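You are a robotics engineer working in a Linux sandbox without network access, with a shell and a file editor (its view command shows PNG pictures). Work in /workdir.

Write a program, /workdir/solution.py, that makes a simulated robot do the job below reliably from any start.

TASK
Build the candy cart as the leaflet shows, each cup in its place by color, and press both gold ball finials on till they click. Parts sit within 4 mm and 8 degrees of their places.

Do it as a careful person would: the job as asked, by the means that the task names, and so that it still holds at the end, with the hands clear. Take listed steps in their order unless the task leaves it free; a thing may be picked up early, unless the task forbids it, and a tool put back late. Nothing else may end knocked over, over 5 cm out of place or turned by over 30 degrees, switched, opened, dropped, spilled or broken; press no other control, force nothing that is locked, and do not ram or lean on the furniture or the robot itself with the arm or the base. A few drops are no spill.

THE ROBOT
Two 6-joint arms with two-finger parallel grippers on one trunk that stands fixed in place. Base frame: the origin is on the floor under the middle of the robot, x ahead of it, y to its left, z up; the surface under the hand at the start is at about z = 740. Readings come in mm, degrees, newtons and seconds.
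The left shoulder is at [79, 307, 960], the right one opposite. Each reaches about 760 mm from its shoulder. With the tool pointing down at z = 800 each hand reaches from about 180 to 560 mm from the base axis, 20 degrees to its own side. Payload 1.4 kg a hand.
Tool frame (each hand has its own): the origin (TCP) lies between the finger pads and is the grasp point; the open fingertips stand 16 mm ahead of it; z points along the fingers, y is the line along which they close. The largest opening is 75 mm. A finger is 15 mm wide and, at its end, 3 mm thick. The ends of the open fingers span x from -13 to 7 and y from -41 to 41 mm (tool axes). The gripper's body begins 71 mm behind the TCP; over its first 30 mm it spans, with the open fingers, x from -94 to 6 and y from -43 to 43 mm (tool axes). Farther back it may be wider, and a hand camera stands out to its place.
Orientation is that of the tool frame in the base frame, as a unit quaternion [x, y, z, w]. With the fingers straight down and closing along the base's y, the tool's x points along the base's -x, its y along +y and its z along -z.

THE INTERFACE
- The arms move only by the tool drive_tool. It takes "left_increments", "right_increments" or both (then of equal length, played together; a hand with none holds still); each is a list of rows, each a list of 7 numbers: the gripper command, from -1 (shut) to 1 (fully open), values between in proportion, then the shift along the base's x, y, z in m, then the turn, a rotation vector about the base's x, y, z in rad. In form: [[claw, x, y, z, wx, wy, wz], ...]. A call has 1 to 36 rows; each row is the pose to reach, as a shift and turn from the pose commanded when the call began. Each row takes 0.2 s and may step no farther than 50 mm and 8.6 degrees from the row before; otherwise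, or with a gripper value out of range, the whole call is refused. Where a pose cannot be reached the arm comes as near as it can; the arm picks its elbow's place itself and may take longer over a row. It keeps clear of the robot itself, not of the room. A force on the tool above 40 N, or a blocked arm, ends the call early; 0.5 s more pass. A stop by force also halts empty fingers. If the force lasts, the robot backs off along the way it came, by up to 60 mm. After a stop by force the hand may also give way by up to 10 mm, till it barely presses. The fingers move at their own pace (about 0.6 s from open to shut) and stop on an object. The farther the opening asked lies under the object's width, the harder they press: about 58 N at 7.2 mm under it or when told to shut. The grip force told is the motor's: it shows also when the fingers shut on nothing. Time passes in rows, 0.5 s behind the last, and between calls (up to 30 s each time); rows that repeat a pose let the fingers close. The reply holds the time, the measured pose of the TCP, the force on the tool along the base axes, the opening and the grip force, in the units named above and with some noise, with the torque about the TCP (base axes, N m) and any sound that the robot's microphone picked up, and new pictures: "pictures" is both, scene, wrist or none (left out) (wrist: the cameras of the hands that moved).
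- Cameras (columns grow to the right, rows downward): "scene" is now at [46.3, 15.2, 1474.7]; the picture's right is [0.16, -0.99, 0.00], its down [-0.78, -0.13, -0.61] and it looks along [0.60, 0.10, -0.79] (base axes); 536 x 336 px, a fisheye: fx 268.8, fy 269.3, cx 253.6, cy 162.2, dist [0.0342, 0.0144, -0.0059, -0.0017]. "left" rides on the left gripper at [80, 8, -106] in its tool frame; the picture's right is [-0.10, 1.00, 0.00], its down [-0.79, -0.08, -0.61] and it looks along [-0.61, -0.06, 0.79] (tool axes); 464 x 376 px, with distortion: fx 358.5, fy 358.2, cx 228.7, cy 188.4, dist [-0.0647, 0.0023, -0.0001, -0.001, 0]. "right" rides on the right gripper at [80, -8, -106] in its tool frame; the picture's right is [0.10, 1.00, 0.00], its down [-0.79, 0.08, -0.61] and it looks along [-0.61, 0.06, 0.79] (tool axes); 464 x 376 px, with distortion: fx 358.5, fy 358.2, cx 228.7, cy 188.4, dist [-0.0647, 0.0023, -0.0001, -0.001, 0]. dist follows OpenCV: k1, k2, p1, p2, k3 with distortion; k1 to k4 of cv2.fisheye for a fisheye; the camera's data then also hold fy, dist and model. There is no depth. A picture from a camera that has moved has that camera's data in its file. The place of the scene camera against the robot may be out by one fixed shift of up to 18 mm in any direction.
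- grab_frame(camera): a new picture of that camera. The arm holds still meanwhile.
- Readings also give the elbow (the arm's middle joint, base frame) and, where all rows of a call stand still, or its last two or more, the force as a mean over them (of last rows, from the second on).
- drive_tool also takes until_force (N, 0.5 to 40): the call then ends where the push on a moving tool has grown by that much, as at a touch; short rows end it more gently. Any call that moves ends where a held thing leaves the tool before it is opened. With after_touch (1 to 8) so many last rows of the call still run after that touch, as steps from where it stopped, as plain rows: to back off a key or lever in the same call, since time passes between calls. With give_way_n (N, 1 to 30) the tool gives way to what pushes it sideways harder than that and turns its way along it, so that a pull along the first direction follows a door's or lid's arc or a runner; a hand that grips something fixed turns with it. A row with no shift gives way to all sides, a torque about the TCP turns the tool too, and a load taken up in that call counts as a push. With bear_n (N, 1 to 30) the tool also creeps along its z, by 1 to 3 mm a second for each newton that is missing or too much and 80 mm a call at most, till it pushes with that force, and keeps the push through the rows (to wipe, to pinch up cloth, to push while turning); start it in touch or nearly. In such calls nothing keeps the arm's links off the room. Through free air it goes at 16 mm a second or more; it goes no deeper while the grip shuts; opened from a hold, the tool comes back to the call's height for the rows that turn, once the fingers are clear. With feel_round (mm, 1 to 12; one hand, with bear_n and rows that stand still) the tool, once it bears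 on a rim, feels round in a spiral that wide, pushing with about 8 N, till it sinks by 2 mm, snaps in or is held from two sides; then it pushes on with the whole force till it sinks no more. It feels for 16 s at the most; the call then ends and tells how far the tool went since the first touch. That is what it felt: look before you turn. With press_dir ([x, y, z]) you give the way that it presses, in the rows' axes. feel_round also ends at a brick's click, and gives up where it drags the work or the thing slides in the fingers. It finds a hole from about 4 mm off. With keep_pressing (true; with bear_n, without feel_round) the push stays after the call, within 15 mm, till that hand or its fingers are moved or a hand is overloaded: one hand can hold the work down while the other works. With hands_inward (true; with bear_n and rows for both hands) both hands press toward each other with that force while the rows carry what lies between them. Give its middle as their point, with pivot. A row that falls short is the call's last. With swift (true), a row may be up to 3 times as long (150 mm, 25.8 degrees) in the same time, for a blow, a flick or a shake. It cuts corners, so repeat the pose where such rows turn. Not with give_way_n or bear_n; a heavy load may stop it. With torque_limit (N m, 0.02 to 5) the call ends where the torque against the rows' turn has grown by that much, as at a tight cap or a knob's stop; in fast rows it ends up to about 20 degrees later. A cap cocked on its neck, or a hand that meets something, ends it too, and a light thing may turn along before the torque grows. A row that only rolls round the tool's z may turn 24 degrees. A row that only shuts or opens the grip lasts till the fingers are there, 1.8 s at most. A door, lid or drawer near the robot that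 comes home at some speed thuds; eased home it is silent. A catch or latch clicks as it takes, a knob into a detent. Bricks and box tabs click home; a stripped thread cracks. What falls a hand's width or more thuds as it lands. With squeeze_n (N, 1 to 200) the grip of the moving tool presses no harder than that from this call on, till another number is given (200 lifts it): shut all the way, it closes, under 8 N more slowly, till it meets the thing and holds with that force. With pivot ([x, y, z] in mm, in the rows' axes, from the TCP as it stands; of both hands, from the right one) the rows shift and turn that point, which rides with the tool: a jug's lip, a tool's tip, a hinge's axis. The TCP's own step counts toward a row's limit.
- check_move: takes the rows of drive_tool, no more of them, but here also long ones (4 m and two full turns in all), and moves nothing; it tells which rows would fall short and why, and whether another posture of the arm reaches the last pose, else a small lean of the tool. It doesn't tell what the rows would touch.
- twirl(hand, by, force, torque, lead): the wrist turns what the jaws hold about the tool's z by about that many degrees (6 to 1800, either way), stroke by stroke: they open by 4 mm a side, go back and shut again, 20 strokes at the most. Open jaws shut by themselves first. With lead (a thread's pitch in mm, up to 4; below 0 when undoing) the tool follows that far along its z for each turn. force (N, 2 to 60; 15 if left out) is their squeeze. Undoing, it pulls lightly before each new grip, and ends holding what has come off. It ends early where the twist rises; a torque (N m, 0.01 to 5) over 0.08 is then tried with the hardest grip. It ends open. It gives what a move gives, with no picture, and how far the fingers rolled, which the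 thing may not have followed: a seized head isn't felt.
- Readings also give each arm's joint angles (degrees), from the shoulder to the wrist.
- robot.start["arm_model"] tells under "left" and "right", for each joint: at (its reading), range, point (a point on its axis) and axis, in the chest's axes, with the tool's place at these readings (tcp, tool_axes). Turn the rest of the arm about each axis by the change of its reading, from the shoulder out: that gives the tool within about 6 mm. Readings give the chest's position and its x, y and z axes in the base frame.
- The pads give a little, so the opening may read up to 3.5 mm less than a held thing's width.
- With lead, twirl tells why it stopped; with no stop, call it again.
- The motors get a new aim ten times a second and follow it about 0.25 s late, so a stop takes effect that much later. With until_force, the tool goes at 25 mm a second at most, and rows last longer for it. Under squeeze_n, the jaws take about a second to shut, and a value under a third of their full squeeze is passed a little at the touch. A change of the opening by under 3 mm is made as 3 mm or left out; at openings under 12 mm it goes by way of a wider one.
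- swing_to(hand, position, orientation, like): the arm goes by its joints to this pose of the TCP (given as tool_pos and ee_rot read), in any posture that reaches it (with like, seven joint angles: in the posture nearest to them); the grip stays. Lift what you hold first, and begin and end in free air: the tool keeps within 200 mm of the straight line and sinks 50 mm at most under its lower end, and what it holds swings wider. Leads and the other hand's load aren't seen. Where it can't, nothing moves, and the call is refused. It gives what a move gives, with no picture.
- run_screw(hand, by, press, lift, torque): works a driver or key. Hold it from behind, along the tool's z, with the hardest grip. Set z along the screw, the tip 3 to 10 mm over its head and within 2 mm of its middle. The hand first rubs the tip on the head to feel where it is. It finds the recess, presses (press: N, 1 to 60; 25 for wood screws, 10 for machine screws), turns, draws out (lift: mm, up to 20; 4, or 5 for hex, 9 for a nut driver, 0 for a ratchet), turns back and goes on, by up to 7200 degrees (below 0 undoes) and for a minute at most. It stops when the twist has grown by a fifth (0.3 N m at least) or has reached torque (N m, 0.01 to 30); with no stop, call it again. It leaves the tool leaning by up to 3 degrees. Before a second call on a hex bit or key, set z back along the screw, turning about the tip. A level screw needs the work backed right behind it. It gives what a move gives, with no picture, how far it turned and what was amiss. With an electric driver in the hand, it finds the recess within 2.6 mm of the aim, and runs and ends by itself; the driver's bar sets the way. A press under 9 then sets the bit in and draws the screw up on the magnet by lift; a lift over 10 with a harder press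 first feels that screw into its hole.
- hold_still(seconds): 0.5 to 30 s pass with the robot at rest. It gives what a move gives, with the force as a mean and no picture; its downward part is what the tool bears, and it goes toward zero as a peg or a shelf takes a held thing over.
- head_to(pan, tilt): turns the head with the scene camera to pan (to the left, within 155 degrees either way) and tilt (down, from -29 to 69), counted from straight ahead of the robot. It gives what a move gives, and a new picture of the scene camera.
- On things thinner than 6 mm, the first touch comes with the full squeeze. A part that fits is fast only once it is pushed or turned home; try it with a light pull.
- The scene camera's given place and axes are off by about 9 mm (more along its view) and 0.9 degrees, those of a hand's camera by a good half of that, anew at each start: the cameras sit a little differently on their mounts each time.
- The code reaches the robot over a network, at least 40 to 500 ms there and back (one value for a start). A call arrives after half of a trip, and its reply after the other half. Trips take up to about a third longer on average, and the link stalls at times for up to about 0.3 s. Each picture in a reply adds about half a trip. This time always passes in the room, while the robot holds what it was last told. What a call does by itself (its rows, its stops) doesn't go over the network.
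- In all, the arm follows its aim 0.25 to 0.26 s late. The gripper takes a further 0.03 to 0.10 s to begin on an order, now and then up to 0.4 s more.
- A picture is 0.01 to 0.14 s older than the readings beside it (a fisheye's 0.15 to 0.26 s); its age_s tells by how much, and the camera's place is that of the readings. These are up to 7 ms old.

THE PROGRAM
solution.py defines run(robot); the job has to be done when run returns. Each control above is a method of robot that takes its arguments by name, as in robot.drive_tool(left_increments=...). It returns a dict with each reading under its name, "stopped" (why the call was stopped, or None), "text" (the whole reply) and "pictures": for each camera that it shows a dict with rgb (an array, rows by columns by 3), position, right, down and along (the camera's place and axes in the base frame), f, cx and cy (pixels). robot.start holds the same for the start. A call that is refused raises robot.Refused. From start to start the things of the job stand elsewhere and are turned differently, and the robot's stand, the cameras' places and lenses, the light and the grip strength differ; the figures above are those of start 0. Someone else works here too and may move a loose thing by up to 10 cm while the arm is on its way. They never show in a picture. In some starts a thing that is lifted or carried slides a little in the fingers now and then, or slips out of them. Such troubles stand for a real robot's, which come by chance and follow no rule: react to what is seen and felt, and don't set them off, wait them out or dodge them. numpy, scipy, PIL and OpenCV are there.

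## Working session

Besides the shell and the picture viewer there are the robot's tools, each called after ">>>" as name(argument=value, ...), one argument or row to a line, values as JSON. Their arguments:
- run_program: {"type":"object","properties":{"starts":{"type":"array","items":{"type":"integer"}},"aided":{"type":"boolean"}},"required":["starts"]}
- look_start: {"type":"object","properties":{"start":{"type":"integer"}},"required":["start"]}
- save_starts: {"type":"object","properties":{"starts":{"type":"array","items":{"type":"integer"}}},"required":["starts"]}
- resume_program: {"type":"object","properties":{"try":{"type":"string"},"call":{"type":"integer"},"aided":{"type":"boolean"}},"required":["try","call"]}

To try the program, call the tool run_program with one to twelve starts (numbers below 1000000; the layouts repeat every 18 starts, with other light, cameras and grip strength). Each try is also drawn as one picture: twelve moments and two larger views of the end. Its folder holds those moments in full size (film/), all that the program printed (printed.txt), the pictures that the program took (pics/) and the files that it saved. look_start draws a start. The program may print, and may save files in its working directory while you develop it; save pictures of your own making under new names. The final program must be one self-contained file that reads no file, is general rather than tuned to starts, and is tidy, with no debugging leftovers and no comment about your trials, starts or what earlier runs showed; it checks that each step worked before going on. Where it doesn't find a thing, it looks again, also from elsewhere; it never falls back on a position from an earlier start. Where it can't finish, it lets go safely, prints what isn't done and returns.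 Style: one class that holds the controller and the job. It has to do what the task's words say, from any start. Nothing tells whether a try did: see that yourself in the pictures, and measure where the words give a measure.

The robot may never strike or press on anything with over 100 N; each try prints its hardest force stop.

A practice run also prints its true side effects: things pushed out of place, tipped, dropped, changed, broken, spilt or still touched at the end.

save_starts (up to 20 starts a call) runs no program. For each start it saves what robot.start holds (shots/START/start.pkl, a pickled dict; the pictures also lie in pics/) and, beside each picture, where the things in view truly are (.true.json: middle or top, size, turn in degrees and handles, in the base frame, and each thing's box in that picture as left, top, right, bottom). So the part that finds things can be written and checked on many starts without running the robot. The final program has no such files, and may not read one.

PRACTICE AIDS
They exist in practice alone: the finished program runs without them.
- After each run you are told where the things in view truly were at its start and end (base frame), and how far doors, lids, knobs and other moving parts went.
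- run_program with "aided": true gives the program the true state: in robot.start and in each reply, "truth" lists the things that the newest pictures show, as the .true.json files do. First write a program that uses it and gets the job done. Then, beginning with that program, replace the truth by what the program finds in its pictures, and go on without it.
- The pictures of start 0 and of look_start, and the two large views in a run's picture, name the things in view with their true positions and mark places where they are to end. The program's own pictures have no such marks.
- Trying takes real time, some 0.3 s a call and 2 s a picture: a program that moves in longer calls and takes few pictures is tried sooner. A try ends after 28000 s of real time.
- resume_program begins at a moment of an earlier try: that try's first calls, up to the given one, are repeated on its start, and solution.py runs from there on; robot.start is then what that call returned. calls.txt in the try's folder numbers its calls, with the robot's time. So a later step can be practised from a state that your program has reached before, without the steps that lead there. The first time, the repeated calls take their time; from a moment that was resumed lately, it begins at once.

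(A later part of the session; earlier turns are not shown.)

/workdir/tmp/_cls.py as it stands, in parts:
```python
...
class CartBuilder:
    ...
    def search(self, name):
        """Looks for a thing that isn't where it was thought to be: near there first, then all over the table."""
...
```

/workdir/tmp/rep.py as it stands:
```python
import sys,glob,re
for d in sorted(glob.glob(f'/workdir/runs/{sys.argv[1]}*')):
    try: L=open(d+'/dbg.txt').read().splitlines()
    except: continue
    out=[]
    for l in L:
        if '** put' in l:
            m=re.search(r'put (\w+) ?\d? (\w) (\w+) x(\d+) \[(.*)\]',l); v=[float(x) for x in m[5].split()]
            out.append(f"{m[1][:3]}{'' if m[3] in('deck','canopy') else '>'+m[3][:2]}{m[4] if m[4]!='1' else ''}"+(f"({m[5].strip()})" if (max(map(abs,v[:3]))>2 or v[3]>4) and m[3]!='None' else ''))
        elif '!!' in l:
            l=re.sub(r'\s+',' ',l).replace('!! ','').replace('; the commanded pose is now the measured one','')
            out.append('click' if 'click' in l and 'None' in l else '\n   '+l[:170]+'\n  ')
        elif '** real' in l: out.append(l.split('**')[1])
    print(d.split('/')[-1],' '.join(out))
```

View /tmp/see.png

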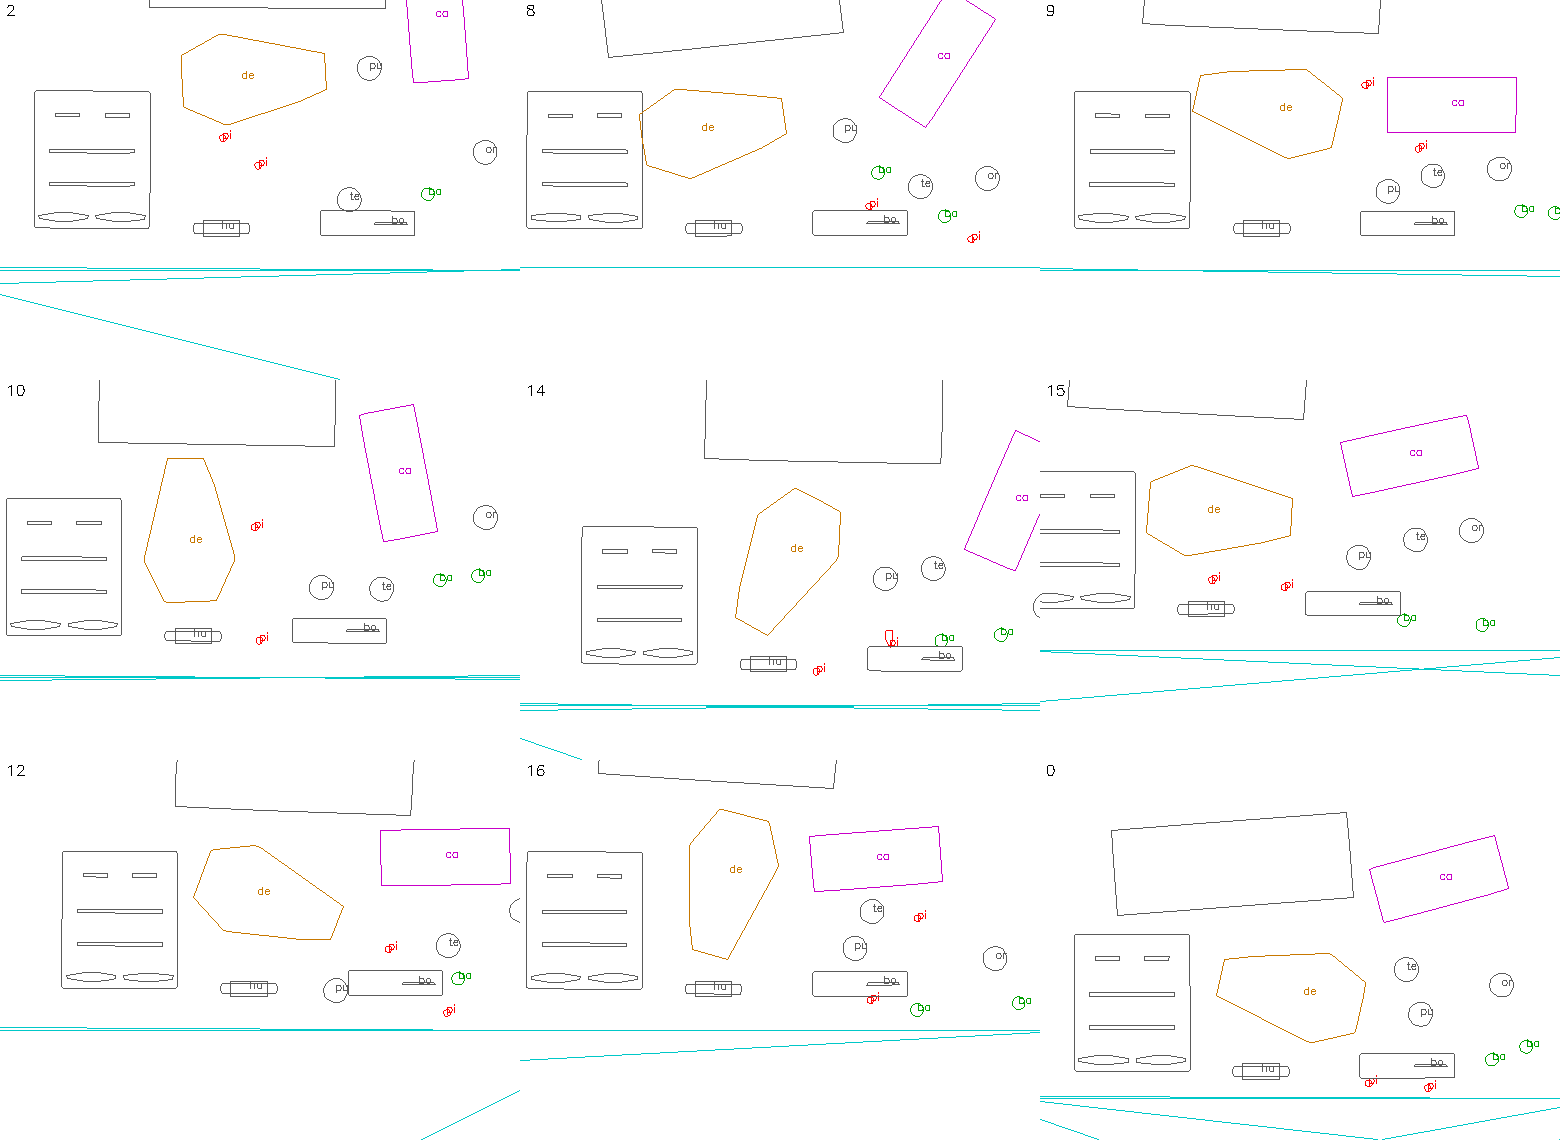

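View /workdir/shots/2/pics/000_scene.png

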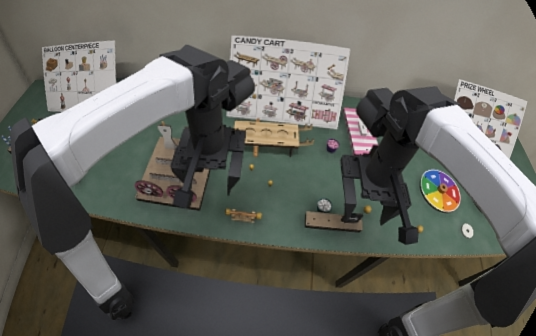

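```bash
cd /workdir/tmp; export OMP_NUM_THREADS=1; (timeout 500 python3 dry.py 4 12 > o1.txt 2>&1 &  timeout 500 python3 dry.py 0 5 > o2.txt 2>&1; wait); cut -c1-900 o1.txt o2.txt
```

```text
4 239 1973 decklNone wheel1l wheel2l pin1l pin2r handlel teall oranger purplel rail1l rail2l upright2l upright1l canopyr ball2r ball1l boardl [] ["ght', 'left'] [407.4 288.9 945.3] [ 0.4 -0.7 -0.6]"] [238] ** real 36 cpu 35
12 239 1992 deckrNone wheel2l wheel1r pin1l pin2r handler tealr oranger purpler rail2l rail1l upright1l upright2l canopyr ball2r ball1r boardr [] ["ght', 'left'] [502.7  74.2 937.6] [ 0.  -0.8 -0.6]"] [238] ** real 35 cpu 70
0 245 2141 wheel2l wheel1r pin2r boardlstand pin1r handlel tealr oranger purpler rail1l rail2l upright1l upright2l canopyr ball1r ball2r boardr [] ["ght', 'left'] [214.3  25.4 944.5] [ 0.8 -0.2 -0.6]"] [244] ** real 82 cpu 81
5 239 1916 deckrNone wheel1l wheel2l pin1l pin2r handler tealr oranger purpler rail1l rail2l upright2l upright1l canopyr ball2r ball1r boardl [] ["ght', 'left'] [482.5 193.4 945.5] [ 0.  -0.8 -0.6]"] [238] ** real 45 cpu 126
```

>>> run_program(
  starts=[18,22,23,24,25,29],
)

```text
start 18: the program ran to its end; ended at 339 s after 220 calls; force stops 0; side effects: none; picture: runs/028_start18/film.png
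truly, at the start (base frame, mm): plywood cart deck middle [369.0, 17.0, 784.0], turned -103.0 degrees; pink cart wheel middle [245.0, 357.0, 791.0], turned -90.0 degrees; white scalloped rail middle [305.0, 305.0, 765.0], turned -90.0 degrees; white cart upright middle [430.0, 350.0, 817.0], turned -90.0 degrees; pink cart wheel middle [245.0, 253.0, 791.0], turned -90.0 degrees; white scalloped rail middle [365.0, 305.0, 765.0], turned -90.0 degrees; white cart upright middle [430.0, 260.0, 817.0], turned -90.0 degrees; teal candy cup middle [408.0, -195.0, 757.0], turned -49.0 degrees; orange candy cup middle [380.0, -367.0, 757.0], turned -97.0 degrees; purple candy cup middle [329.0, -220.0, 757.0], turned 15.0 degrees; striped canopy middle [573.0, -253.0, 759.0], turned -75.0 degrees; candy chalkboard middle [235.0, -237.0, 784.0], turned -90.0 degrees; cart handle middle [225.0, 70.0, 761.0], turned 0.0 degrees; gold ball finial middle [246.0, -349.0, 751.0], turned -81.0 degrees; gold ball finial middle [269.0, -411.0, 751.0], turned -25.0 degrees; leaflet middle [620.0, 122.0, 873.0], turned -86.0 degrees
truly, at the end (base frame, mm): plywood cart deck middle [368.0, 16.0, 784.0], turned -103.0 degrees; pink cart wheel middle [246.0, 357.0, 791.0], turned -90.0 degrees; white scalloped rail middle [305.0, 305.0, 765.0], turned -90.0 degrees; white cart upright middle [430.0, 350.0, 817.0], turned -90.0 degrees; pink cart wheel middle [301.0, -23.0, 786.0], turned -104.0 degrees; white scalloped rail middle [365.0, 305.0, 765.0], turned -90.0 degrees; white cart upright middle [430.0, 260.0, 817.0], turned -90.0 degrees; teal candy cup middle [408.0, -195.0, 757.0], turned -49.0 degrees; orange candy cup middle [380.0, -367.0, 757.0], turned -97.0 degrees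; purple candy cup middle [329.0, -220.0, 757.0], turned 15.0 degrees; striped canopy middle [573.0, -253.0, 759.0], turned -75.0 degrees; candy chalkboard middle [235.0, -237.0, 784.0], turned -90.0 degrees; cart handle middle [225.0, 70.0, 761.0], turned 0.0 degrees; gold ball finial middle [246.0, -349.0, 751.0], turned -81.0 degrees; gold ball finial middle [269.0, -411.0, 751.0], turned -25.0 degrees; white bearing disc middle [235.0, -695.0, 744.0], turned -90.0 degrees
the wheel 2 won't go in
no arm can fit the wheel 2
no arm can fit the wheel 2
no arm can fit the wheel 2
no arm can fit the wheel 2
no arm can fit the wheel 2

start 22: the program ran to its end; ended at 158 s after 81 calls; force stops 0; side effects: none; picture: runs/028_start22/film.png
truly, at the start (base frame, mm): plywood cart deck middle [500.0, 157.0, 784.0], turned -90.0 degrees; pink cart wheel middle [345.0, 457.0, 791.0], turned -90.0 degrees; gold axle pin middle [598.0, -44.0, 754.0], turned 90.0 degrees; white scalloped rail middle [405.0, 405.0, 765.0], turned -90.0 degrees; white cart upright middle [530.0, 450.0, 817.0], turned -90.0 degrees; pink cart wheel middle [345.0, 353.0, 791.0], turned -90.0 degrees; gold axle pin middle [366.0, 125.0, 754.0], turned -94.0 degrees; white scalloped rail middle [465.0, 405.0, 765.0], turned -90.0 degrees; white cart upright middle [530.0, 360.0, 817.0], turned -90.0 degrees; teal candy cup middle [381.0, -216.0, 757.0], turned 129.0 degrees; orange candy cup middle [394.0, -353.0, 757.0], turned -144.0 degrees; purple candy cup middle [473.0, -27.0, 757.0], turned 33.0 degrees; striped canopy middle [525.0, -199.0, 759.0], turned -92.0 degrees; candy chalkboard middle [335.0, -137.0, 784.0], turned -90.0 degrees; cart handle middle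 [325.0, 170.0, 761.0], turned 0.0 degrees; gold ball finial middle [292.0, -238.0, 751.0], turned -135.0 degrees
truly, at the end (base frame, mm): plywood cart deck middle [509.0, 163.0, 784.0], turned -165.0 degrees; pink cart wheel middle [345.0, 457.0, 791.0], turned -90.0 degrees; white scalloped rail middle [405.0, 405.0, 765.0], turned -90.0 degrees; white cart upright middle [530.0, 450.0, 817.0], turned -90.0 degrees; pink cart wheel middle [443.0, 205.0, 786.0], turned 15.0 degrees; white scalloped rail middle [465.0, 405.0, 765.0], turned -90.0 degrees; white cart upright middle [530.0, 360.0, 817.0], turned -90.0 degrees; teal candy cup middle [381.0, -216.0, 757.0], turned 129.0 degrees; orange candy cup middle [394.0, -353.0, 757.0], turned -144.0 degrees; purple candy cup middle [473.0, -27.0, 757.0], turned 33.0 degrees; striped canopy middle [525.0, -199.0, 759.0], turned -92.0 degrees; candy chalkboard middle [335.0, -137.0, 784.0], turned -90.0 degrees; cart handle middle [325.0, 170.0, 761.0], turned 0.0 degrees; gold ball finial middle [292.0, -238.0, 751.0], turned -135.0 degrees; gold ball finial middle [308.0, -360.0, 751.0], turned -91.0 degrees; white bearing disc middle [335.0, -595.0, 744.0], turned -90.0 degrees
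no arm can fit the wheel 2
no arm can fit the wheel 2
no arm can fit the wheel 2
no arm can fit the wheel 2
no arm can fit the wheel 2
no arm can fit the wheel 2

start 23: the program ran to its end; ended at 2682 s after 1898 calls; force stops 0; side effects: none; picture: runs/028_start23/film.png
truly, at the start (base frame, mm): plywood cart deck middle [514.0, 76.0, 784.0], turned 95.0 degrees; pink cart wheel middle [345.0, 357.0, 791.0], turned -90.0 degrees; gold axle pin middle [443.0, -410.0, 754.0], turned -1.0 degrees; white scalloped rail middle [405.0, 305.0, 765.0], turned -90.0 degrees; white cart upright middle [530.0, 350.0, 817.0], turned -90.0 degrees; pink cart wheel middle [345.0, 253.0, 791.0], turned -90.0 degrees; gold axle pin middle [439.0, -108.0, 754.0], turned 94.0 degrees; white scalloped rail middle [465.0, 305.0, 765.0], turned -90.0 degrees; white cart upright middle [530.0, 260.0, 817.0], turned -90.0 degrees; teal candy cup middle [400.0, -207.0, 757.0], turned 79.0 degrees; orange candy cup middle [451.0, -287.0, 757.0], turned 16.0 degrees; purple candy cup middle [491.0, -194.0, 757.0], turned 1.0 degrees; striped canopy middle [590.0, -282.0, 759.0], turned 90.0 degrees; candy chalkboard middle [335.0, -237.0, 784.0], turned -90.0 degrees; cart handle middle [325.0, 70.0, 761.0], turned 0.0 degrees; gold ball finial middle [302.0, -321.0, 751.0], turned -78.0 degrees
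truly, at the end (base frame, mm): plywood cart deck middle [520.0, 49.0, 784.0], turned 157.0 degrees; pink cart wheel middle [449.0, 17.0, 786.0], turned -22.0 degrees; white scalloped rail middle [484.0, 22.0, 812.0], turned 157.0 degrees; white cart upright middle [411.0, 94.0, 864.0], turned -113.0 degrees; striped canopy middle [499.0, 58.0, 920.0], turned 157.0 degrees; candy chalkboard middle [335.0, -237.0, 784.0], turned -90.0 degrees; gold ball finial middle [440.0, 3.0, 752.0], turned 100.0 degrees; gold ball finial middle [301.0, -470.0, 751.0], turned 46.0 degrees; white bearing disc middle [335.0, -695.0, 744.0], turned -90.0 degrees; white balloon collar middle [380.0, 695.0, 749.0], turned -90.0 degrees; rainbow wheel middle [490.0, -615.0, 754.0], turned -70.0 degrees; striped paper balloon middle [530.0, 675.0, 813.0], turned -90.0 degrees
the pin 1 won't go in
the pin 2 won't go in
the right arm has no free way
the ball 1 won't go in
the ball 1 won't go in
the ball 1 won't go in
the ball 1 won't go in
the ball 1 won't go in
the left arm was held up

start 24: the program ran to its end; ended at 1534 s after 964 calls; force stops 0; side effects: none; picture: runs/028_start24/film.png
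truly, at the start (base frame, mm): plywood cart deck middle [527.0, 103.0, 784.0], turned 112.0 degrees; pink cart wheel middle [345.0, 407.0, 791.0], turned -90.0 degrees; gold axle pin middle [567.0, -152.0, 754.0], turned 125.0 degrees; white scalloped rail middle [405.0, 355.0, 765.0], turned -90.0 degrees; white cart upright middle [530.0, 400.0, 817.0], turned -90.0 degrees; pink cart wheel middle [345.0, 303.0, 791.0], turned -90.0 degrees; gold axle pin middle [573.0, -225.0, 754.0], turned -142.0 degrees; white scalloped rail middle [465.0, 355.0, 765.0], turned -90.0 degrees; white cart upright middle [530.0, 310.0, 817.0], turned -90.0 degrees; teal candy cup middle [460.0, -206.0, 757.0], turned -98.0 degrees; orange candy cup middle [319.0, -354.0, 757.0], turned 97.0 degrees; purple candy cup middle [416.0, -131.0, 757.0], turned -53.0 degrees; striped canopy middle [722.0, -284.0, 759.0], turned -32.0 degrees; candy chalkboard middle [335.0, -187.0, 784.0], turned -90.0 degrees; cart handle middle [325.0, 120.0, 761.0], turned 0.0 degrees; gold ball finial middle [456.0, -262.0, 751.0], turned 10.0 degrees
truly, at the end (base frame, mm): plywood cart deck middle [407.0, 29.0, 784.0], turned 29.0 degrees; pink cart wheel middle [426.0, 105.0, 786.0], turned 29.0 degrees; white scalloped rail middle [447.0, 7.0, 812.0], turned -151.0 degrees; white cart upright middle [510.0, 87.0, 864.0], turned 119.0 degrees; pink cart wheel middle [482.0, 6.0, 786.0], turned -151.0 degrees; white scalloped rail middle [408.0, 74.0, 812.0], turned -151.0 degrees; white cart upright middle [345.0, -6.0, 864.0], turned -61.0 degrees; teal candy cup middle [380.0, 13.0, 817.0], turned -96.0 degrees; orange candy cup middle [427.0, 40.0, 817.0], turned 96.0 degrees; purple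 candy cup middle [474.0, 67.0, 817.0], turned -5.0 degrees; striped canopy middle [427.0, 40.0, 920.0], turned 29.0 degrees; candy chalkboard middle [335.0, -187.0, 784.0], turned -90.0 degrees; cart handle middle [304.0, -28.0, 818.0], turned 30.0 degrees; gold ball finial middle [510.0, 87.0, 935.0], turned -3.0 degrees; gold ball finial middle [350.0, -246.0, 751.0], turned -44.0 degrees; white bearing disc middle [335.0, -645.0, 744.0], turned -90.0 degrees
the ball 1 won't go in
a part has come off
no arm can fit the handle
no arm can fit the handle
no arm can fit the handle
no arm can fit the handle
no arm can fit the handle

start 25: the program ran to its end; ended at 1053 s after 599 calls; force stops 0; side effects: none; picture: runs/028_start25/film.png
truly, at the start (base frame, mm): plywood cart deck middle [510.0, 89.0, 784.0], turned -86.0 degrees; pink cart wheel middle [345.0, 407.0, 791.0], turned -90.0 degrees; gold axle pin middle [452.0, -128.0, 754.0], turned -169.0 degrees; white scalloped rail middle [405.0, 355.0, 765.0], turned -90.0 degrees; white cart upright middle [530.0, 400.0, 817.0], turned -90.0 degrees; pink cart wheel middle [345.0, 303.0, 791.0], turned -90.0 degrees; gold axle pin middle [482.0, -110.0, 754.0], turned 104.0 degrees; white scalloped rail middle [465.0, 355.0, 765.0], turned -90.0 degrees; white cart upright middle [530.0, 310.0, 817.0], turned -90.0 degrees; teal candy cup middle [438.0, -204.0, 757.0], turned -152.0 degrees; orange candy cup middle [473.0, -351.0, 757.0], turned -58.0 degrees; purple candy cup middle [312.0, -11.0, 757.0], turned 85.0 degrees; striped canopy middle [606.0, -246.0, 759.0], turned -80.0 degrees; candy chalkboard middle [335.0, -187.0, 784.0], turned -90.0 degrees; cart handle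 middle [325.0, 120.0, 761.0], turned 0.0 degrees; gold ball finial middle [290.0, -193.0, 751.0], turned -108.0 degrees
truly, at the end (base frame, mm): plywood cart deck middle [489.0, 35.0, 784.0], turned 165.0 degrees; pink cart wheel middle [453.0, 104.0, 786.0], turned 165.0 degrees; gold axle pin middle [456.0, 120.0, 794.0], turned 88.0 degrees; white scalloped rail middle [477.0, 79.0, 812.0], turned 165.0 degrees; white cart upright middle [559.0, 17.0, 864.0], turned -105.0 degrees; pink cart wheel middle [423.0, -6.0, 786.0], turned 165.0 degrees; white scalloped rail middle [457.0, 4.0, 812.0], turned 165.0 degrees; white cart upright middle [375.0, 66.0, 864.0], turned -105.0 degrees; teal candy cup middle [520.0, 28.0, 817.0], turned -178.0 degrees; orange candy cup middle [467.0, 42.0, 817.0], turned -37.0 degrees; purple candy cup middle [415.0, 54.0, 817.0], turned 156.0 degrees; striped canopy middle [467.0, 41.0, 920.0], turned -15.0 degrees; candy chalkboard middle [467.0, 41.0, 965.0], turned -15.0 degrees; cart handle middle [603.0, 6.0, 818.0], turned -15.0 degrees; gold ball finial middle [375.0, 66.0, 935.0], turned 148.0 degrees; gold ball finial middle [559.0, 17.0, 935.0], turned 82.0 degrees

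start 29: the program ran to its end; ended at 511 s after 262 calls; force stops 0; side effects: none; picture: runs/028_start29/film.png
truly, at the start (base frame, mm): plywood cart deck middle [461.0, 125.0, 784.0], turned 88.0 degrees; pink cart wheel middle [345.0, 407.0, 791.0], turned -90.0 degrees; gold axle pin middle [373.0, -303.0, 754.0], turned 91.0 degrees; white scalloped rail middle [405.0, 355.0, 765.0], turned -90.0 degrees; white cart upright middle [530.0, 400.0, 817.0], turned -90.0 degrees; pink cart wheel middle [345.0, 303.0, 791.0], turned -90.0 degrees; gold axle pin middle [404.0, -382.0, 754.0], turned -86.0 degrees; white scalloped rail middle [465.0, 355.0, 765.0], turned -90.0 degrees; white cart upright middle [530.0, 310.0, 817.0], turned -90.0 degrees; teal candy cup middle [500.0, -264.0, 757.0], turned 90.0 degrees; orange candy cup middle [418.0, -331.0, 757.0], turned -177.0 degrees; purple candy cup middle [387.0, -99.0, 757.0], turned -46.0 degrees; striped canopy middle [604.0, -258.0, 759.0], turned 83.0 degrees; candy chalkboard middle [335.0, -187.0, 784.0], turned -90.0 degrees; cart handle middle [325.0, 120.0, 761.0], turned 0.0 degrees; gold ball finial middle [391.0, -208.0, 751.0], turned 168.0 degrees
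truly, at the end (base frame, mm): plywood cart deck middle [424.0, 15.0, 784.0], turned 15.0 degrees; pink cart wheel middle [380.0, 353.0, 777.0], turned -93.0 degrees; white scalloped rail middle [405.0, 355.0, 765.0], turned -90.0 degrees; white cart upright middle [530.0, 400.0, 817.0], turned -90.0 degrees; pink cart wheel middle [491.0, -26.0, 786.0], turned -165.0 degrees; white scalloped rail middle [465.0, 355.0, 765.0], turned -90.0 degrees; white cart upright middle [530.0, 310.0, 817.0], turned -90.0 degrees; teal candy cup middle [500.0, -264.0, 757.0], turned 90.0 degrees; orange candy cup middle [418.0, -331.0, 757.0], turned -177.0 degrees; purple candy cup middle [387.0, -99.0, 757.0], turned -46.0 degrees; striped canopy middle [604.0, -258.0, 759.0], turned 83.0 degrees; candy chalkboard middle [335.0, -187.0, 784.0], turned -90.0 degrees; cart handle middle [325.0, 120.0, 761.0], turned 0.0 degrees; gold ball finial middle [391.0, -208.0, 751.0], turned 168.0 degrees; gold ball finial middle [348.0, -390.0, 751.0], turned -102.0 degrees; white bearing disc middle [335.0, -645.0, 744.0], turned -90.0 degrees
the left arm was held up
the wheel 2 is nowhere to be seen
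the wheel 2 is nowhere to be seen
the wheel 2 is nowhere to be seen
the wheel 2 is nowhere to be seen
the wheel 2 is nowhere to be seen
```

```bash
cd /workdir/tmp; python3 rep.py 028 | cut -c1-260 | head -120; cat see.py; cat end.py
```

```text
028_start18 whe 
   [196] TROUBLE the wheel 2 won't go in
   whe>ra11 
   [217] TROUBLE no arm can fit the wheel 2
   
   [217] TROUBLE no arm can fit the wheel 2
   
   [217] TROUBLE no arm can fit the wheel 2
   
   [217] TROUBLE no arm can fit the wheel 2
   
   [217] TROUBLE no arm can fit the wheel 2
    real 664 cpu 139
028_start22 dec>No0 whe 
   [79] TROUBLE no arm can fit the wheel 2
   
   [79] TROUBLE no arm can fit the wheel 2
   
   [79] TROUBLE no arm can fit the wheel 2
   
   [79] TROUBLE no arm can fit the wheel 2
   
   [79] TROUBLE no arm can fit the wheel 2
   
   [79] TROUBLE no arm can fit the wheel 2
    real 340 cpu 80
028_start23 dec>No0 whe whe 
   [233] TROUBLE the pin 1 won't go in
   pin>No10 pin2 
   [393] TROUBLE the pin 2 won't go in
   pin>No10 pin han tea3 ora9 pur rai rai3 upr upr can 
   [819] TROUBLE the right arm has no free way
   bal>No0 bal>No0 
   [878] stopped in row 3 (left hand): the arm was blocked {} []
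   
   [897] stopped in row 3 (left hand): the arm was blocked {} []
   
   [924] stopped in row 3 (left hand): the arm was blocked {} []
   
   [943] stopped in row 3 (left hand): the arm was blocked {} []
   
   [960] stopped in row 3 (left hand): the arm was blocked {} []
   
   [994] stopped in row 3 (left hand): the arm was blocked {} []
   
   [1017] stopped in row 3 (left hand): the arm was blocked {} []
   
   [1034] stopped in row 3 (left hand): the arm was blocked {} []
   
   [1036] TROUBLE the ball 1 won't go in
   bal>No10 
   [1072] stopped in row 3 (left hand): the arm was blocked {} []
   
   [1091] stopped in row 3 (left hand): the arm was blocked {} []
   
   [1111] stopped in row 3 (left hand): the arm was blocked {} []
   
   [1147] stopped in row 3 (left hand): the arm was blocked {} []
   
   [1170] stopped in row 3 (left hand): the arm was blocked {} []
   
   [1190] stopped in row 3 (left hand): the arm was blocked {} []
   
   [1213] stopped in row 3 (left hand): the arm was blocked {} []
   
   [1235] stopped in row 3 (left hand): the arm was blocked {} []
   
   [1258] stopped in row 3 (left hand): the arm was blocked {} []
   
   [1260] TROUBLE the ball 1 won't go in
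   bal>No10 
   [1303] stopped in row 3 (left hand): the arm was blocked {} []
   
   [1323] stopped in row 3 (left hand): the arm was blocked {} []
   
   [1338] stopped in row 3 (left hand): the arm was blocked {} []
   
   [1372] stopped in row 3 (left hand): the arm was blocked {} []
   
   [1413] stopped in row 3 (left hand): the arm was blocked {} []
   
   [1436] stopped in row 3 (left hand): the arm was blocked {} []
   
   [1457] stopped in row 3 (left hand): the arm was blocked {} []
   
   [1480] stopped in row 3 (left hand): the arm was blocked {} []
   
   [1482] TROUBLE the ball 1 won't go in
   bal>No10 
   [1537] stopped in row 3 (left hand): the arm was blocked {} []
   
   [1594] stopped in row 3 (left hand): the arm was blocked {} []
   
   [1647] stopped in row 3 (left hand): the arm was blocked {} []
   
   [1664] stopped in row 3 (left hand): the arm was blocked {} []
   
   [1666] TROUBLE the ball 1 won't go in
   bal>No10 
   [1701] stopped in row 3 (left hand): the arm was blocked {} []
   
   [1764] stopped in row 3 (left hand): the arm was blocked {} []
   
   [1788] stopped in row 3 (left hand): the arm was blocked {} []
   
   [1812] stopped in row 3 (left hand): the arm was blocked {} []
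   
   [1846] stopped in row 3 (left hand): the arm was blocked {} []
   
   [1870] stopped in row 3 (left hand): the arm was blocked {} []
   
   [1872] TROUBLE the ball 1 won't go in
   bal>No10 
   [1896] stopped in row 11 (left hand): the held thing left the tool {'heard': 'thud'} ['heard: thud']
   
   [1896] TROUBLE the left arm was held up
    real 4146 cpu 363
028_start24 dec>No0 whe whe pin pin3 han tea ora2 pur rai2 rai upr3 upr5 
   [526] find rail 1 2 False [448. 5.9 805.4] -> [448. 5.9 805.4] [0. 0. 1.]
   can2 
"""see.py run n[:name,name][@crop] ... -> /tmp/see.png : pictures of a run with the belief after each drawn in"""
from dev import *
def belief(path):
    b=CartBuilder.__new__(CartBuilder); b.__dict__.update(pickle.load(open(path,'rb')))
    for n,x in b.nodes.items(): x.kind=KINDS[n.split()[0]] if x.kind else None
    return b
def rundir(r): return glob.glob(f'/workdir/runs/{r}*')[0]
def picture(run,n,which='post'):
    d=rundir(run); r=pickle.load(open(f'{d}/pic{n}.pkl','rb')); cam=list(r['pictures'])[0]
    b=belief(f'{d}/{which}{n}.pkl' if os.path.exists(f'{d}/{which}{n}.pkl') else f'{d}/pre{n}.pkl')
    v=make_view(r['pictures'][cam]); v.camera=(cam,'camera'); v.cam=cam; v.postures={h:a.posture for h,a in b.arms.items()}
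    if cam in HANDS: v.valid[int(project(v,carry(b.where(cam,v.camera),SLIDER))[1]):]=False
    return b,v
if __name__=='__main__':
    ims=[]
    for a in sys.argv[2:]:
        a,_,crop=a.partition('@'); n,_,names=a.partition(':')
        b,v=picture(sys.argv[1],int(n)); names=names.replace('_',' ').split(',') if names else b.shown(v)
        if names==['none']: im=np.ascontiguousarray(bright(v.image)[...,::-1]); im=im if v.cam=='scene' else np.ascontiguousarray(im[::-1,::-1])
        else: im=overlay(v,b.bodies(names,v.camera),b.scenery(v,names),sc=3 if crop else 1,crop=int(crop) if crop else None,text=n,spacing=4)
        s=min(1,620/max(im.shape[:2])); ims.append(cv2.resize(im,None,fx=s,fy=s,interpolation=cv2.INTER_AREA))
    grid(ims,'/tmp/see.png',min(len(ims),3 if max(i.shape[1] for i in ims)<500 else 2))
import sys,glob,cv2,numpy as np
ims=[]
for d in sorted(glob.glob(f'/workdir/runs/{sys.argv[1]}*')):
    if len(sys.argv)>2 and d.split('start')[-1] not in sys.argv[2:]: continue
    im=cv2.imread(sorted(glob.glob(d+'/film/*.png'))[-1]); h,w=im.shape[:2]
    ims.append(cv2.resize(im[int(h*.2):int(h*.75),int(w*.3):int(w*.7)],(480,int(480*h*.55/(w*.4))),interpolation=cv2.INTER_CUBIC))
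cv2.imwrite('/tmp/see.png',np.hstack(ims)); print(h,w)
```

```bash
cd /workdir/runs; cut -c1-220 028_start18/dbg.txt | sed -n 1,200p | grep -v "look" | head -70
```

```text
[30]   find rack 12 True [245.7 303.6 758. ] -> [245.7 303.6 758. ] [0. 0. 1.]
[30]   find deck 12 True [364.7  -6.5 806. ] -> [364.7  -6.5 806. ] [0. 0. 1.]
[30]   find canopy 12 True [ 573.1 -253.1  757.3] -> [ 573.1 -253.1  757.3] [-0.  0.  1.]
[30] == step wheel t=49
[30] == step wheel t=49
[30]  take wheel 1 right w6 cost 1.9 tilt 39 at [245.8 223.9 825.7]
[44]   held 5.2 [-1.2 -0.   0.6  0.1  0.4  0.1]
[52]   seek 0 [  0.3 -35.5   0.1   0.2] -> [  0.5 -29.6   0.2   0.2]
[54]   seek 0 [  0.5 -29.6   0.2   0.2] -> [ 0.2 -0.2 -0.2  0.7]
[55]   in hand [-1.8  0.   1.2 -0.   0.4 -0. ]
[59] ** put wheel 1 r deck x1 [-0.2 -0.4 -0.6  0.5]
[59] == step wheel t=120
[59]  take wheel 2 right w6 cost 1.9 tilt 54 at [245.9 332.3 827.8]
[71]   held 5.4 [-0.9 -0.   1.2 -0.2  0.2  0.1]
[86]   seek 0 [-1.1 35.7  0.9  0.6] -> [ 0.3 33.1  0.9  0.5]
[95]   seek 0 [-0.5 33.4  0.8  0.4] -> [ 0.2 33.2  0.8  0.7]
[104]   seek 1.5 [-1.  32.6  0.7  0.3] -> [ 1.4 33.8  0.8  0.7]
[113]   seek 0 [-0.1 34.3  0.9  0.6] -> [ 2.4 35.9  0.8  1.1]
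[116]   watch ['right', 'left'] [258.6 -15.6 913.1] [ 0.6 -0.2 -0.8]
[132]   seek 2.5 [-0.4 35.  -1.   1.2] -> [ 3.3 32.9 -1.9  0.1]
[146]   seek 1.5 [ 0.  35.8 -0.4  0.3] -> [ 2.1 33.8 -1.5  0.7]
[161]   seek 0 [ 0.1 35.2 -0.5  0.6] -> [ 2.9 32.7 -1.8  0.4]
[171]   seek 3.5 [ 0.  35.8 -0.5  0.5] -> [ 2.3 32.7 -1.8  0.3]
[181]   seek 1.5 [-0.  35.6 -0.4  0.1] -> [ 0.3 32.5 -1.7  0.5]
[195]   seek 3.5 [ 0.4 35.5 -0.2  0.2] -> [ 1.8 32.3 -1.3  0.2]
[196] !! TROUBLE the wheel 2 won't go in
[196] == step wheel t=299
[211]   seek 0 [ 0.1 -0.4 12.9  0.9] -> [-1.5  0.3  9.2  0.2]
[212]   seek 0 [-1.5  0.3  9.2  0.2] -> [ 0.5 -0.  -0.5  0.1]
[213]   in hand [ 0.5  0.1  5.5 -0.3  8.1  0.2]
[217] ** put wheel 2 r rack x11 [ 0.8  1.3 -0.6  0.1]
[217] !! TROUBLE no arm can fit the wheel 2
[217] == step wheel t=328
[217] !! TROUBLE no arm can fit the wheel 2
[217] == step wheel t=328
[217] !! TROUBLE no arm can fit the wheel 2
[217] == step wheel t=328
[217] !! TROUBLE no arm can fit the wheel 2
[217] == step wheel t=328
[217] !! TROUBLE no arm can fit the wheel 2
[220] == end t=339
[220] ** real 664 cpu 139
```

```bash
cd /workdir/tmp; cat > rep.py <<'EOF'
import sys,glob,re
for d in sorted(glob.glob(f'/workdir/runs/{sys.argv[1]}*')):
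    if len(sys.argv)>2 and d.split('start')[-1] not in sys.argv[2:]: continue
    try: L=open(d+'/dbg.txt').read().splitlines()
    except: continue
    out=[]; seen={}
    for l in L:
        if '** put' in l:
            m=re.search(r'put (\w+) ?\d? (\w) (\w+) x(\d+) \[(.*)\]',l); v=[float(x) for x in m[5].split()]
            out.append(f"{m[1][:3]}{'' if m[3] in('deck','canopy') else '>'+m[3][:2]}{m[4] if m[4] not in '01' else ''}"+(f"({' '.join(m[5].split())})" if (max(map(abs,v[:3]))>2 or v[3]>4) and m[3]!='None' else ''))
        elif '!!' in l:
            l=re.sub(r'\s+',' ',l).replace('!! ','').replace('; the commanded pose is now the measured one','').replace(' {} []','')
            if ('click' in l or 'snap' in l) and 'None' in l: out.append('click'); continue
            key=re.sub(r'\d+','',l); seen[key]=seen.get(key,0)+1
            if seen[key]<=2: out.append('\n   '+l[:170]+'\n  ')
        elif '** real' in l: out.append(l.split('**')[1])
    print(d.split('/')[-1],re.sub(r'\n\s+\n','\n',' '.join(out)))
EOF
python3 rep.py 028 24 25 29; grep -n "look" ../runs/028_start18/dbg.txt | sed -n 8,24p | cut -c1-150; export OMP_NUM_THREADS=1; python3 see.py 028_start18 84:wheel_2,deck 86:none 132:wheel_2,deck 131:none
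```

```text
028_start24 dec>No whe whe pin pin3 han tea ora2 pur rai2 rai upr3 upr5 
   [526] find rail 1 2 False [448. 5.9 805.4] -> [448. 5.9 805.4] [0. 0. 1.]
   can2 
   [605] stopped in row 3 (right hand): the arm was blocked
   [645] stopped in row 3 (right hand): the arm was blocked
   [750] TROUBLE the ball 1 won't go in
   bal>No10 
   [927] stopped in row 3 (right hand): the arm was blocked {'heard': 'snap'} []
   bal8 
   [955] find rail 2 2 False [415.1 77.3 805.7] -> [415.1 77.3 805.7] [ 0. -0. 1.]
   [955] find upright 1 2 False [352. -3.4 806. ] -> [352. -3.4 806. ] [0. 0. 1.]
   [955] find handle 2 True [311.4 -25.4 818.1] -> [334.1 -38.3 749. ] [-0. 0. 1.]
   [955] TROUBLE a part has come off
   bal>No 
   [962] TROUBLE no arm can fit the handle
   [962] TROUBLE no arm can fit the handle
    real 2484 cpu 425
028_start25 dec>No whe whe pin2 pin 
   [171] find wheel 2 2 False [454.3 103.3 786. ] -> [454.3 103.3 786. ] [ 0. -0. 1.]
   han tea2 ora pur rai3 rai2 upr upr2 can click bal click bal boa  real 1352 cpu 186
028_start29 dec>No whe 
   [89] stopped in row 6 (left hand): the held thing left the tool
   [89] TROUBLE the left arm was held up
   [100] find wheel 2 4 False [ 0. 0. 5000.] -> [ 0. 0. 5000.] [0. 0. 1.]
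   [124] find wheel 2 14 False [ 0. 0. 5000.] -> [ 0. 0. 5000.] [0. 0. 1.]
   [124] TROUBLE the wheel 2 is nowhere to be seen
   [155] TROUBLE the wheel 2 is nowhere to be seen
    real 649 cpu 148
17:[55]  look r deck:0.82/553/0/0.2 wheel 1:0.53/171/0/0.2
19:[59]  look r deck:0.85/603/1/0.7 wheel 1:0.65/169/2/1.5
23:[62]  look r wheel 2:0.69/234/6/3.0
24:[67]  look r wheel 2:0.68/224/2/1.1
25:[71]  look r wheel 2:0.68/233/3/1.3
27:[73]  look r deck:0.74/779/8/2.8 wheel 2:0.59/255/5/2.6
28:[75]  look r deck:0.73/797/12/2.1 wheel 2:0.59/256/3/0.8
29:[80]  look r deck:0.75/771/1/0.6 wheel 2:0.57/244/2/0.5
30:[86]  look r deck:0.75/757/0/0.4 wheel 2:0.59/244/2/0.5
32:[89]  look r deck:0.75/768/3/0.7 wheel 2:0.60/259/2/0.7
33:[95]  look r deck:0.75/761/0/0.5 wheel 2:0.58/265/0/0.2
35:[98]  look r deck:0.75/768/16/2.6 wheel 2:0.59/261/0/0.4
36:[104]  look r deck:0.74/767/0/0.6 wheel 2:0.60/260/1/0.4
38:[107]  look r deck:0.73/762/5/1.4 wheel 2:0.60/250/1/0.2
39:[113]  look r deck:0.74/776/4/2.6 wheel 2:0.59/261/0/0.2
42:[118]  look r deck:0.73/787/4/0.9 wheel 2:0.60/241/0/0.3
43:[119]  look l deck:0.80/701/6/3.5 wheel 2:0.31/198/16/4.1 wheel 2:0.58/192/3/2.8Traceback (most recent call last):
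  File "/workdir/tmp/see.py", line 18, in <module>
    b,v=picture(sys.argv[1],int(n)); names=names.replace('_',' ').split(',') if names else b.shown(v)
        ~~~~~~~^^^^^^^^^^^^^^^^^^^^
  File "/workdir/tmp/see.py", line 9, in picture
    d=rundir(run); r=pickle.load(open(f'{d}/pic{n}.pkl','rb')); cam=list(r['pictures'])[0]
                                 ~~~~^^^^^^^^^^^^^^^^^^^^^^^^
FileNotFoundError: [Errno 2] No such file or directory: '/workdir/runs/028_start18/pic84.pkl'
```

```bash
cd /workdir/tmp; export OMP_NUM_THREADS=1; python3 see.py 028_start18 86:wheel_2,deck 86:none 119:wheel_2,deck 119:none 132:wheel_2,deck 132:none
```

```text
(no output)
```

View /tmp/see.png

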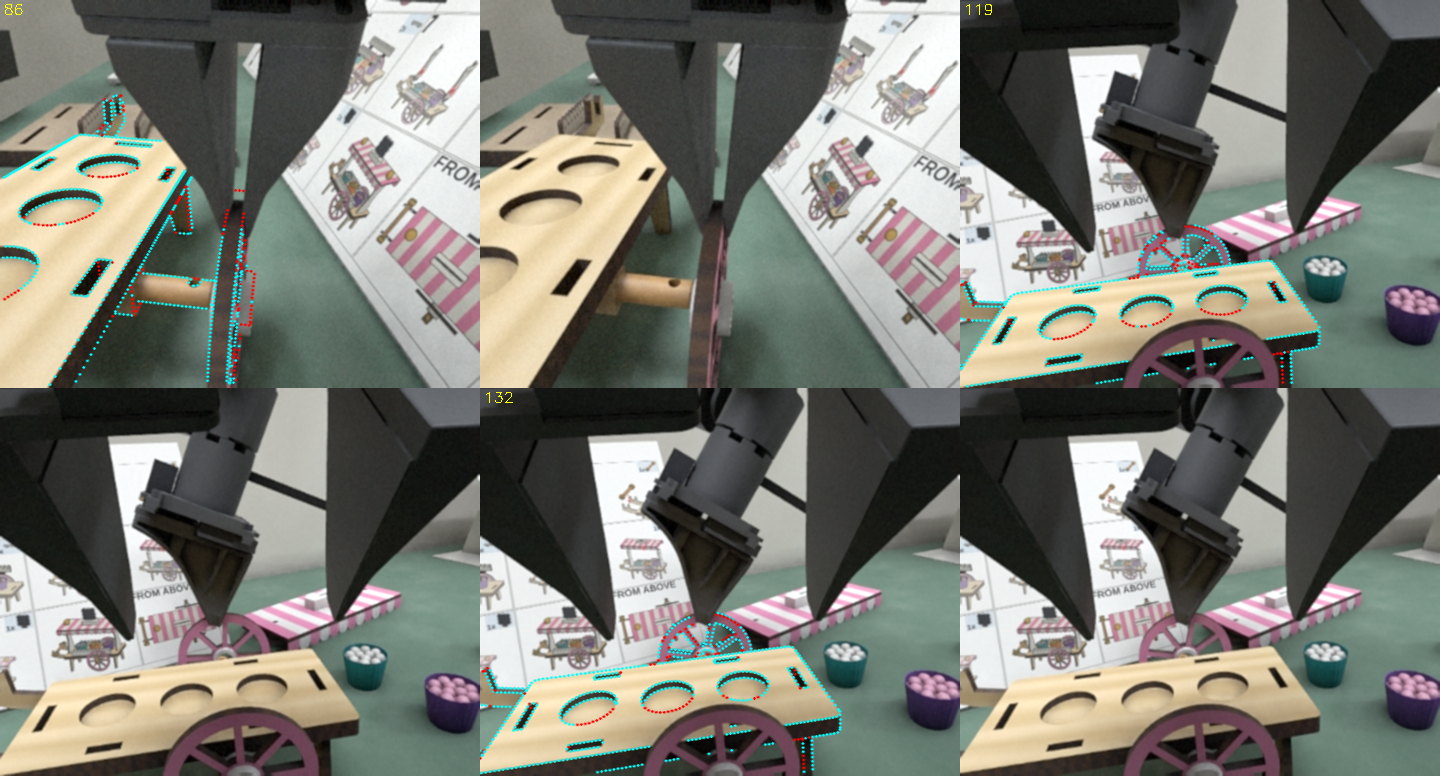

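```bash
cd /workdir/runs; awk -F'[][]' '$2>=575 && $2<=760' 028_start24/dbg.txt | cut -c1-150 | sed 's/  */ /g' | head -75
```

```text
[580] look r ball 1:0.88/58/1/0.5
[585] look r ball 1:0.68/50/1/1.4
[585] held 21.5 [-0.3 -0. -0.4 0.3 0.6 0.6]
[587] look r canopy:0.77/754/3/1.3 ball 1:0.48/50/0/0.9
[589] look r canopy:0.76/844/5/0.7 ball 1:0.48/50/0/0.8
[594] look r canopy:0.78/759/2/0.4 ball 1:0.49/50/0/0.5
[599] seek 0 [-0.2 -0.3 12. 1.5] -> [ 0.7 -1.1 9.4 0.3]
[600] press 3 [-0.5, 0.4, 0.7] [-2.8 -1.7 -5.4] [-0.7 0.5 0.1]
[601] press 6 [-1.7, -1.8, 3.8] [ -4.3 -2. -10. ] [-1. 0.9 0.2]
[602] press 9 [1.0, -0.2, 5.0] [ -2.9 -1.1 -10.6] [-0.9 0.8 0.1]
[603] press 12 [1.0, -0.8, 10.2] [ 1.1 0.3 -12.1] [-0.3 -0.1 -0.2]
[604] press 15 [-0.7, -0.8, 12.0] [ 1.8 0.1 -13.9] [ 0.1 0. -0.1]
[605] !! stopped in row 3 (right hand): the arm was blocked; the commanded pose is now the measured one {} []
[605] press 18 [-0.3, -0.8, 2.1] [ 7.9 6.3 -7.2] [ 1.7 -1.8 -0.2]
[609] look r canopy:0.74/901/42/5.4 ball 1:0.38/50/0/0.7
[614] seek 0 [ 1.9 0.7 10.2 2.1] -> [ 0.6 -1. 10. 0.4]
[617] look r canopy:0.74/868/32/4.3 ball 1:0.47/50/0/0.4
[622] look r canopy:0.75/869/15/2.1 ball 1:0.45/50/0/0.5
[627] seek 1.5 [-0.8 -0.2 12.3 0.6] -> [-1.1 -1.3 10.8 0.5]
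[630] look r canopy:0.76/887/5/1.4 ball 1:0.47/51/0/0.5
[635] look r canopy:0.77/859/1/0.5 ball 1:0.49/50/0/0.2
[640] seek 0 [ 1.1 0.1 12.4 0.7] -> [ 0.6 -1.4 2.9 0.5]
[641] press 3 [0.7, 0.5, 2.3] [-0.3 -1.1 -2.5] [-0.3 0.2 -0.1]
[642] press 6 [0.3, -0.6, 5.6] [-0.6 0.1 -3.7] [-0.3 0.1 0.1]
[643] press 9 [-0.4, -0.6, 8.2] [-0.3 -0.4 -5. ] [-0.4 0.2 0. ]
[644] press 12 [0.6, -0.6, 11.7] [ 0.3 0.2 -5.8] [-0.3 -0. 0. ]
[645] !! stopped in row 3 (right hand): the arm was blocked; the commanded pose is now the measured one {} []
[645] press 15 [0.1, 0.8, 1.0] [ 8.2 5.3 -0.6] [ 1.3 -2. -0.2]
[649] watch ['right', 'left'] [433.8 214.7 986.9] [ 0.4 -0.7 -0.5]
[651] look r canopy:0.75/853/38/4.6 ball 1:0.53/50/0/0.2
[652] look l canopy:0.77/903/3/0.9 ball 1:0.76/17/0/3.9 upright 1:0.26/36/5/1.4 rail 1:0.15/46/1/0.9 teal:0.30/56/2/3.2
[657] look r canopy:0.76/877/4/0.7 ball 1:0.51/50/0/0.1
[658] look l canopy:0.77/915/2/0.4 ball 1:0.63/14/1/2.5 upright 1:0.28/34/3/1.1 rail 1:0.20/49/2/1.0 teal:0.30/54/2/2.7
[664] look r canopy:0.74/914/3/4.0 ball 1:0.47/49/0/0.1
[665] look l canopy:0.77/887/2/1.0 ball 1:0.68/16/1/1.6
[665] seek 2.5 [-0. -0.1 11.2 0.4] -> [-4.6 -0.8 9.7 0.2]
[668] look r canopy:0.75/878/5/0.7 ball 1:0.45/49/0/0.0
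[669] look l canopy:0.77/895/2/0.5 ball 1:0.67/14/0/2.5
[675] look r canopy:0.74/930/3/1.2 ball 1:0.44/50/0/0.0
[676] look l canopy:0.77/866/1/0.4 ball 1:0.59/20/1/4.8
[676] seek 1.5 [-0.2 0.3 11.1 0.5] -> [1.2 0.3 6.3 0.5]
[677] press 3 [1.3, 0.4, 3.3] [-1.1 -0.9 -5.4] [-0.5 0.7 0.1]
[678] press 6 [1.4, 0.1, 6.7] [ 0.7 0.6 -6.5] [-0.2 0.2 0.2]
[679] press 9 [-1.4, -1.3, 8.9] [-0. 0.2 -8. ] [-0.1 0.1 0.1]
[680] press 12 [1.5, -0.5, 10.5] [ 1.3 1.6 -9.4] [ 0.3 -0.3 0.1]
[681] !! stopped in row 3 (right hand): the arm was blocked; the commanded pose is now the measured one {} []
[681] press 15 [-0.1, -1.4, 0.3] [ 6.2 5.4 -2.9] [ 1.5 -1.6 0.1]
[685] look r canopy:0.75/885/3/1.3 ball 1:0.47/49/0/0.2
[686] look l canopy:0.77/888/4/1.0 ball 1:0.66/16/0/0.2
[690] look r canopy:0.75/883/2/0.6 ball 1:0.49/51/0/0.3
[691] look l canopy:0.77/891/1/0.2 ball 1:0.61/17/0/3.1
[697] look r canopy:0.69/911/1/1.3 ball 1:0.45/49/0/0.1
[698] look l canopy:0.76/880/2/1.2 ball 1:0.58/19/0/4.3
[698] seek 0 [ 0.4 -0.6 12.5 0.7] -> [ 0.5 -0.2 6. 0.5]
[699] press 3 [1.5, 1.1, 2.1] [-1.8 -1.5 -5.1] [-0.6 0.6 -0. ]
[700] press 6 [-0.1, -0.1, 4.5] [-2. -1.7 -6.2] [-0.6 0.7 -0.1]
[701] press 9 [-0.7, -0.9, 8.3] [ 2.8 1. -8. ] [ 0.3 -0.6 -0.3]
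[702] press 12 [-1.9, -2.6, 10.0] [ 0.9 0.5 -10.2] [-0.1 -0.2 -0.1]
[703] !! stopped in row 3 (right hand): the arm was blocked; the commanded pose is now the measured one {} []
[703] press 15 [-1.1, 0.3, 0.9] [ 5.5 4.7 -3.5] [ 1.1 -1.5 -0.1]
[707] look r canopy:0.75/860/2/0.7 ball 1:0.54/49/0/0.2
[708] look l canopy:0.77/880/1/0.7 ball 1:0.71/16/1/3.6
[714] look r canopy:0.73/946/1/1.3 ball 1:0.44/51/0/0.2
[715] look l canopy:0.77/883/5/1.5 ball 1:0.67/19/0/1.5
[715] seek 3.5 [-0.1 1.6 14. 0.4] -> [-1.2 -1.7 9.9 0.8]
[718] look r canopy:0.77/843/14/1.2 ball 1:0.55/49/0/0.0
[719] look l canopy:0.77/897/2/1.0 ball 1:0.72/16/0/0.5
[725] look r canopy:0.72/864/6/0.9 ball 1:0.40/49/0/0.1
[726] look l canopy:0.76/885/1/0.5 ball 1:0.58/18/0/0.2
[726] seek 1.5 [-0.1 -0.3 13.6 0.4] -> [ 0.9 -0.6 4.4 0.3]
[727] press 3 [-0.4, -0.6, 1.8] [-1.9 -1.9 -4.1] [-0.7 0.7 -0.2]
[728] press 6 [1.0, 0.4, 5.1] [-0.6 -0. -4.9] [-0.2 0.1 0. ]
[729] press 9 [0.6, 0.1, 8.0] [-0.1 0.9 -6.3] [-0.1 -0. 0.1]
[730] press 12 [0.5, 1.1, 10.8] [ 1.9 0.7 -8.1] [ 0.3 -0.4 0.1]
[731] !! stopped in row 3 (right hand): the arm was blocked; the commanded pose is now the measured one {} []
```

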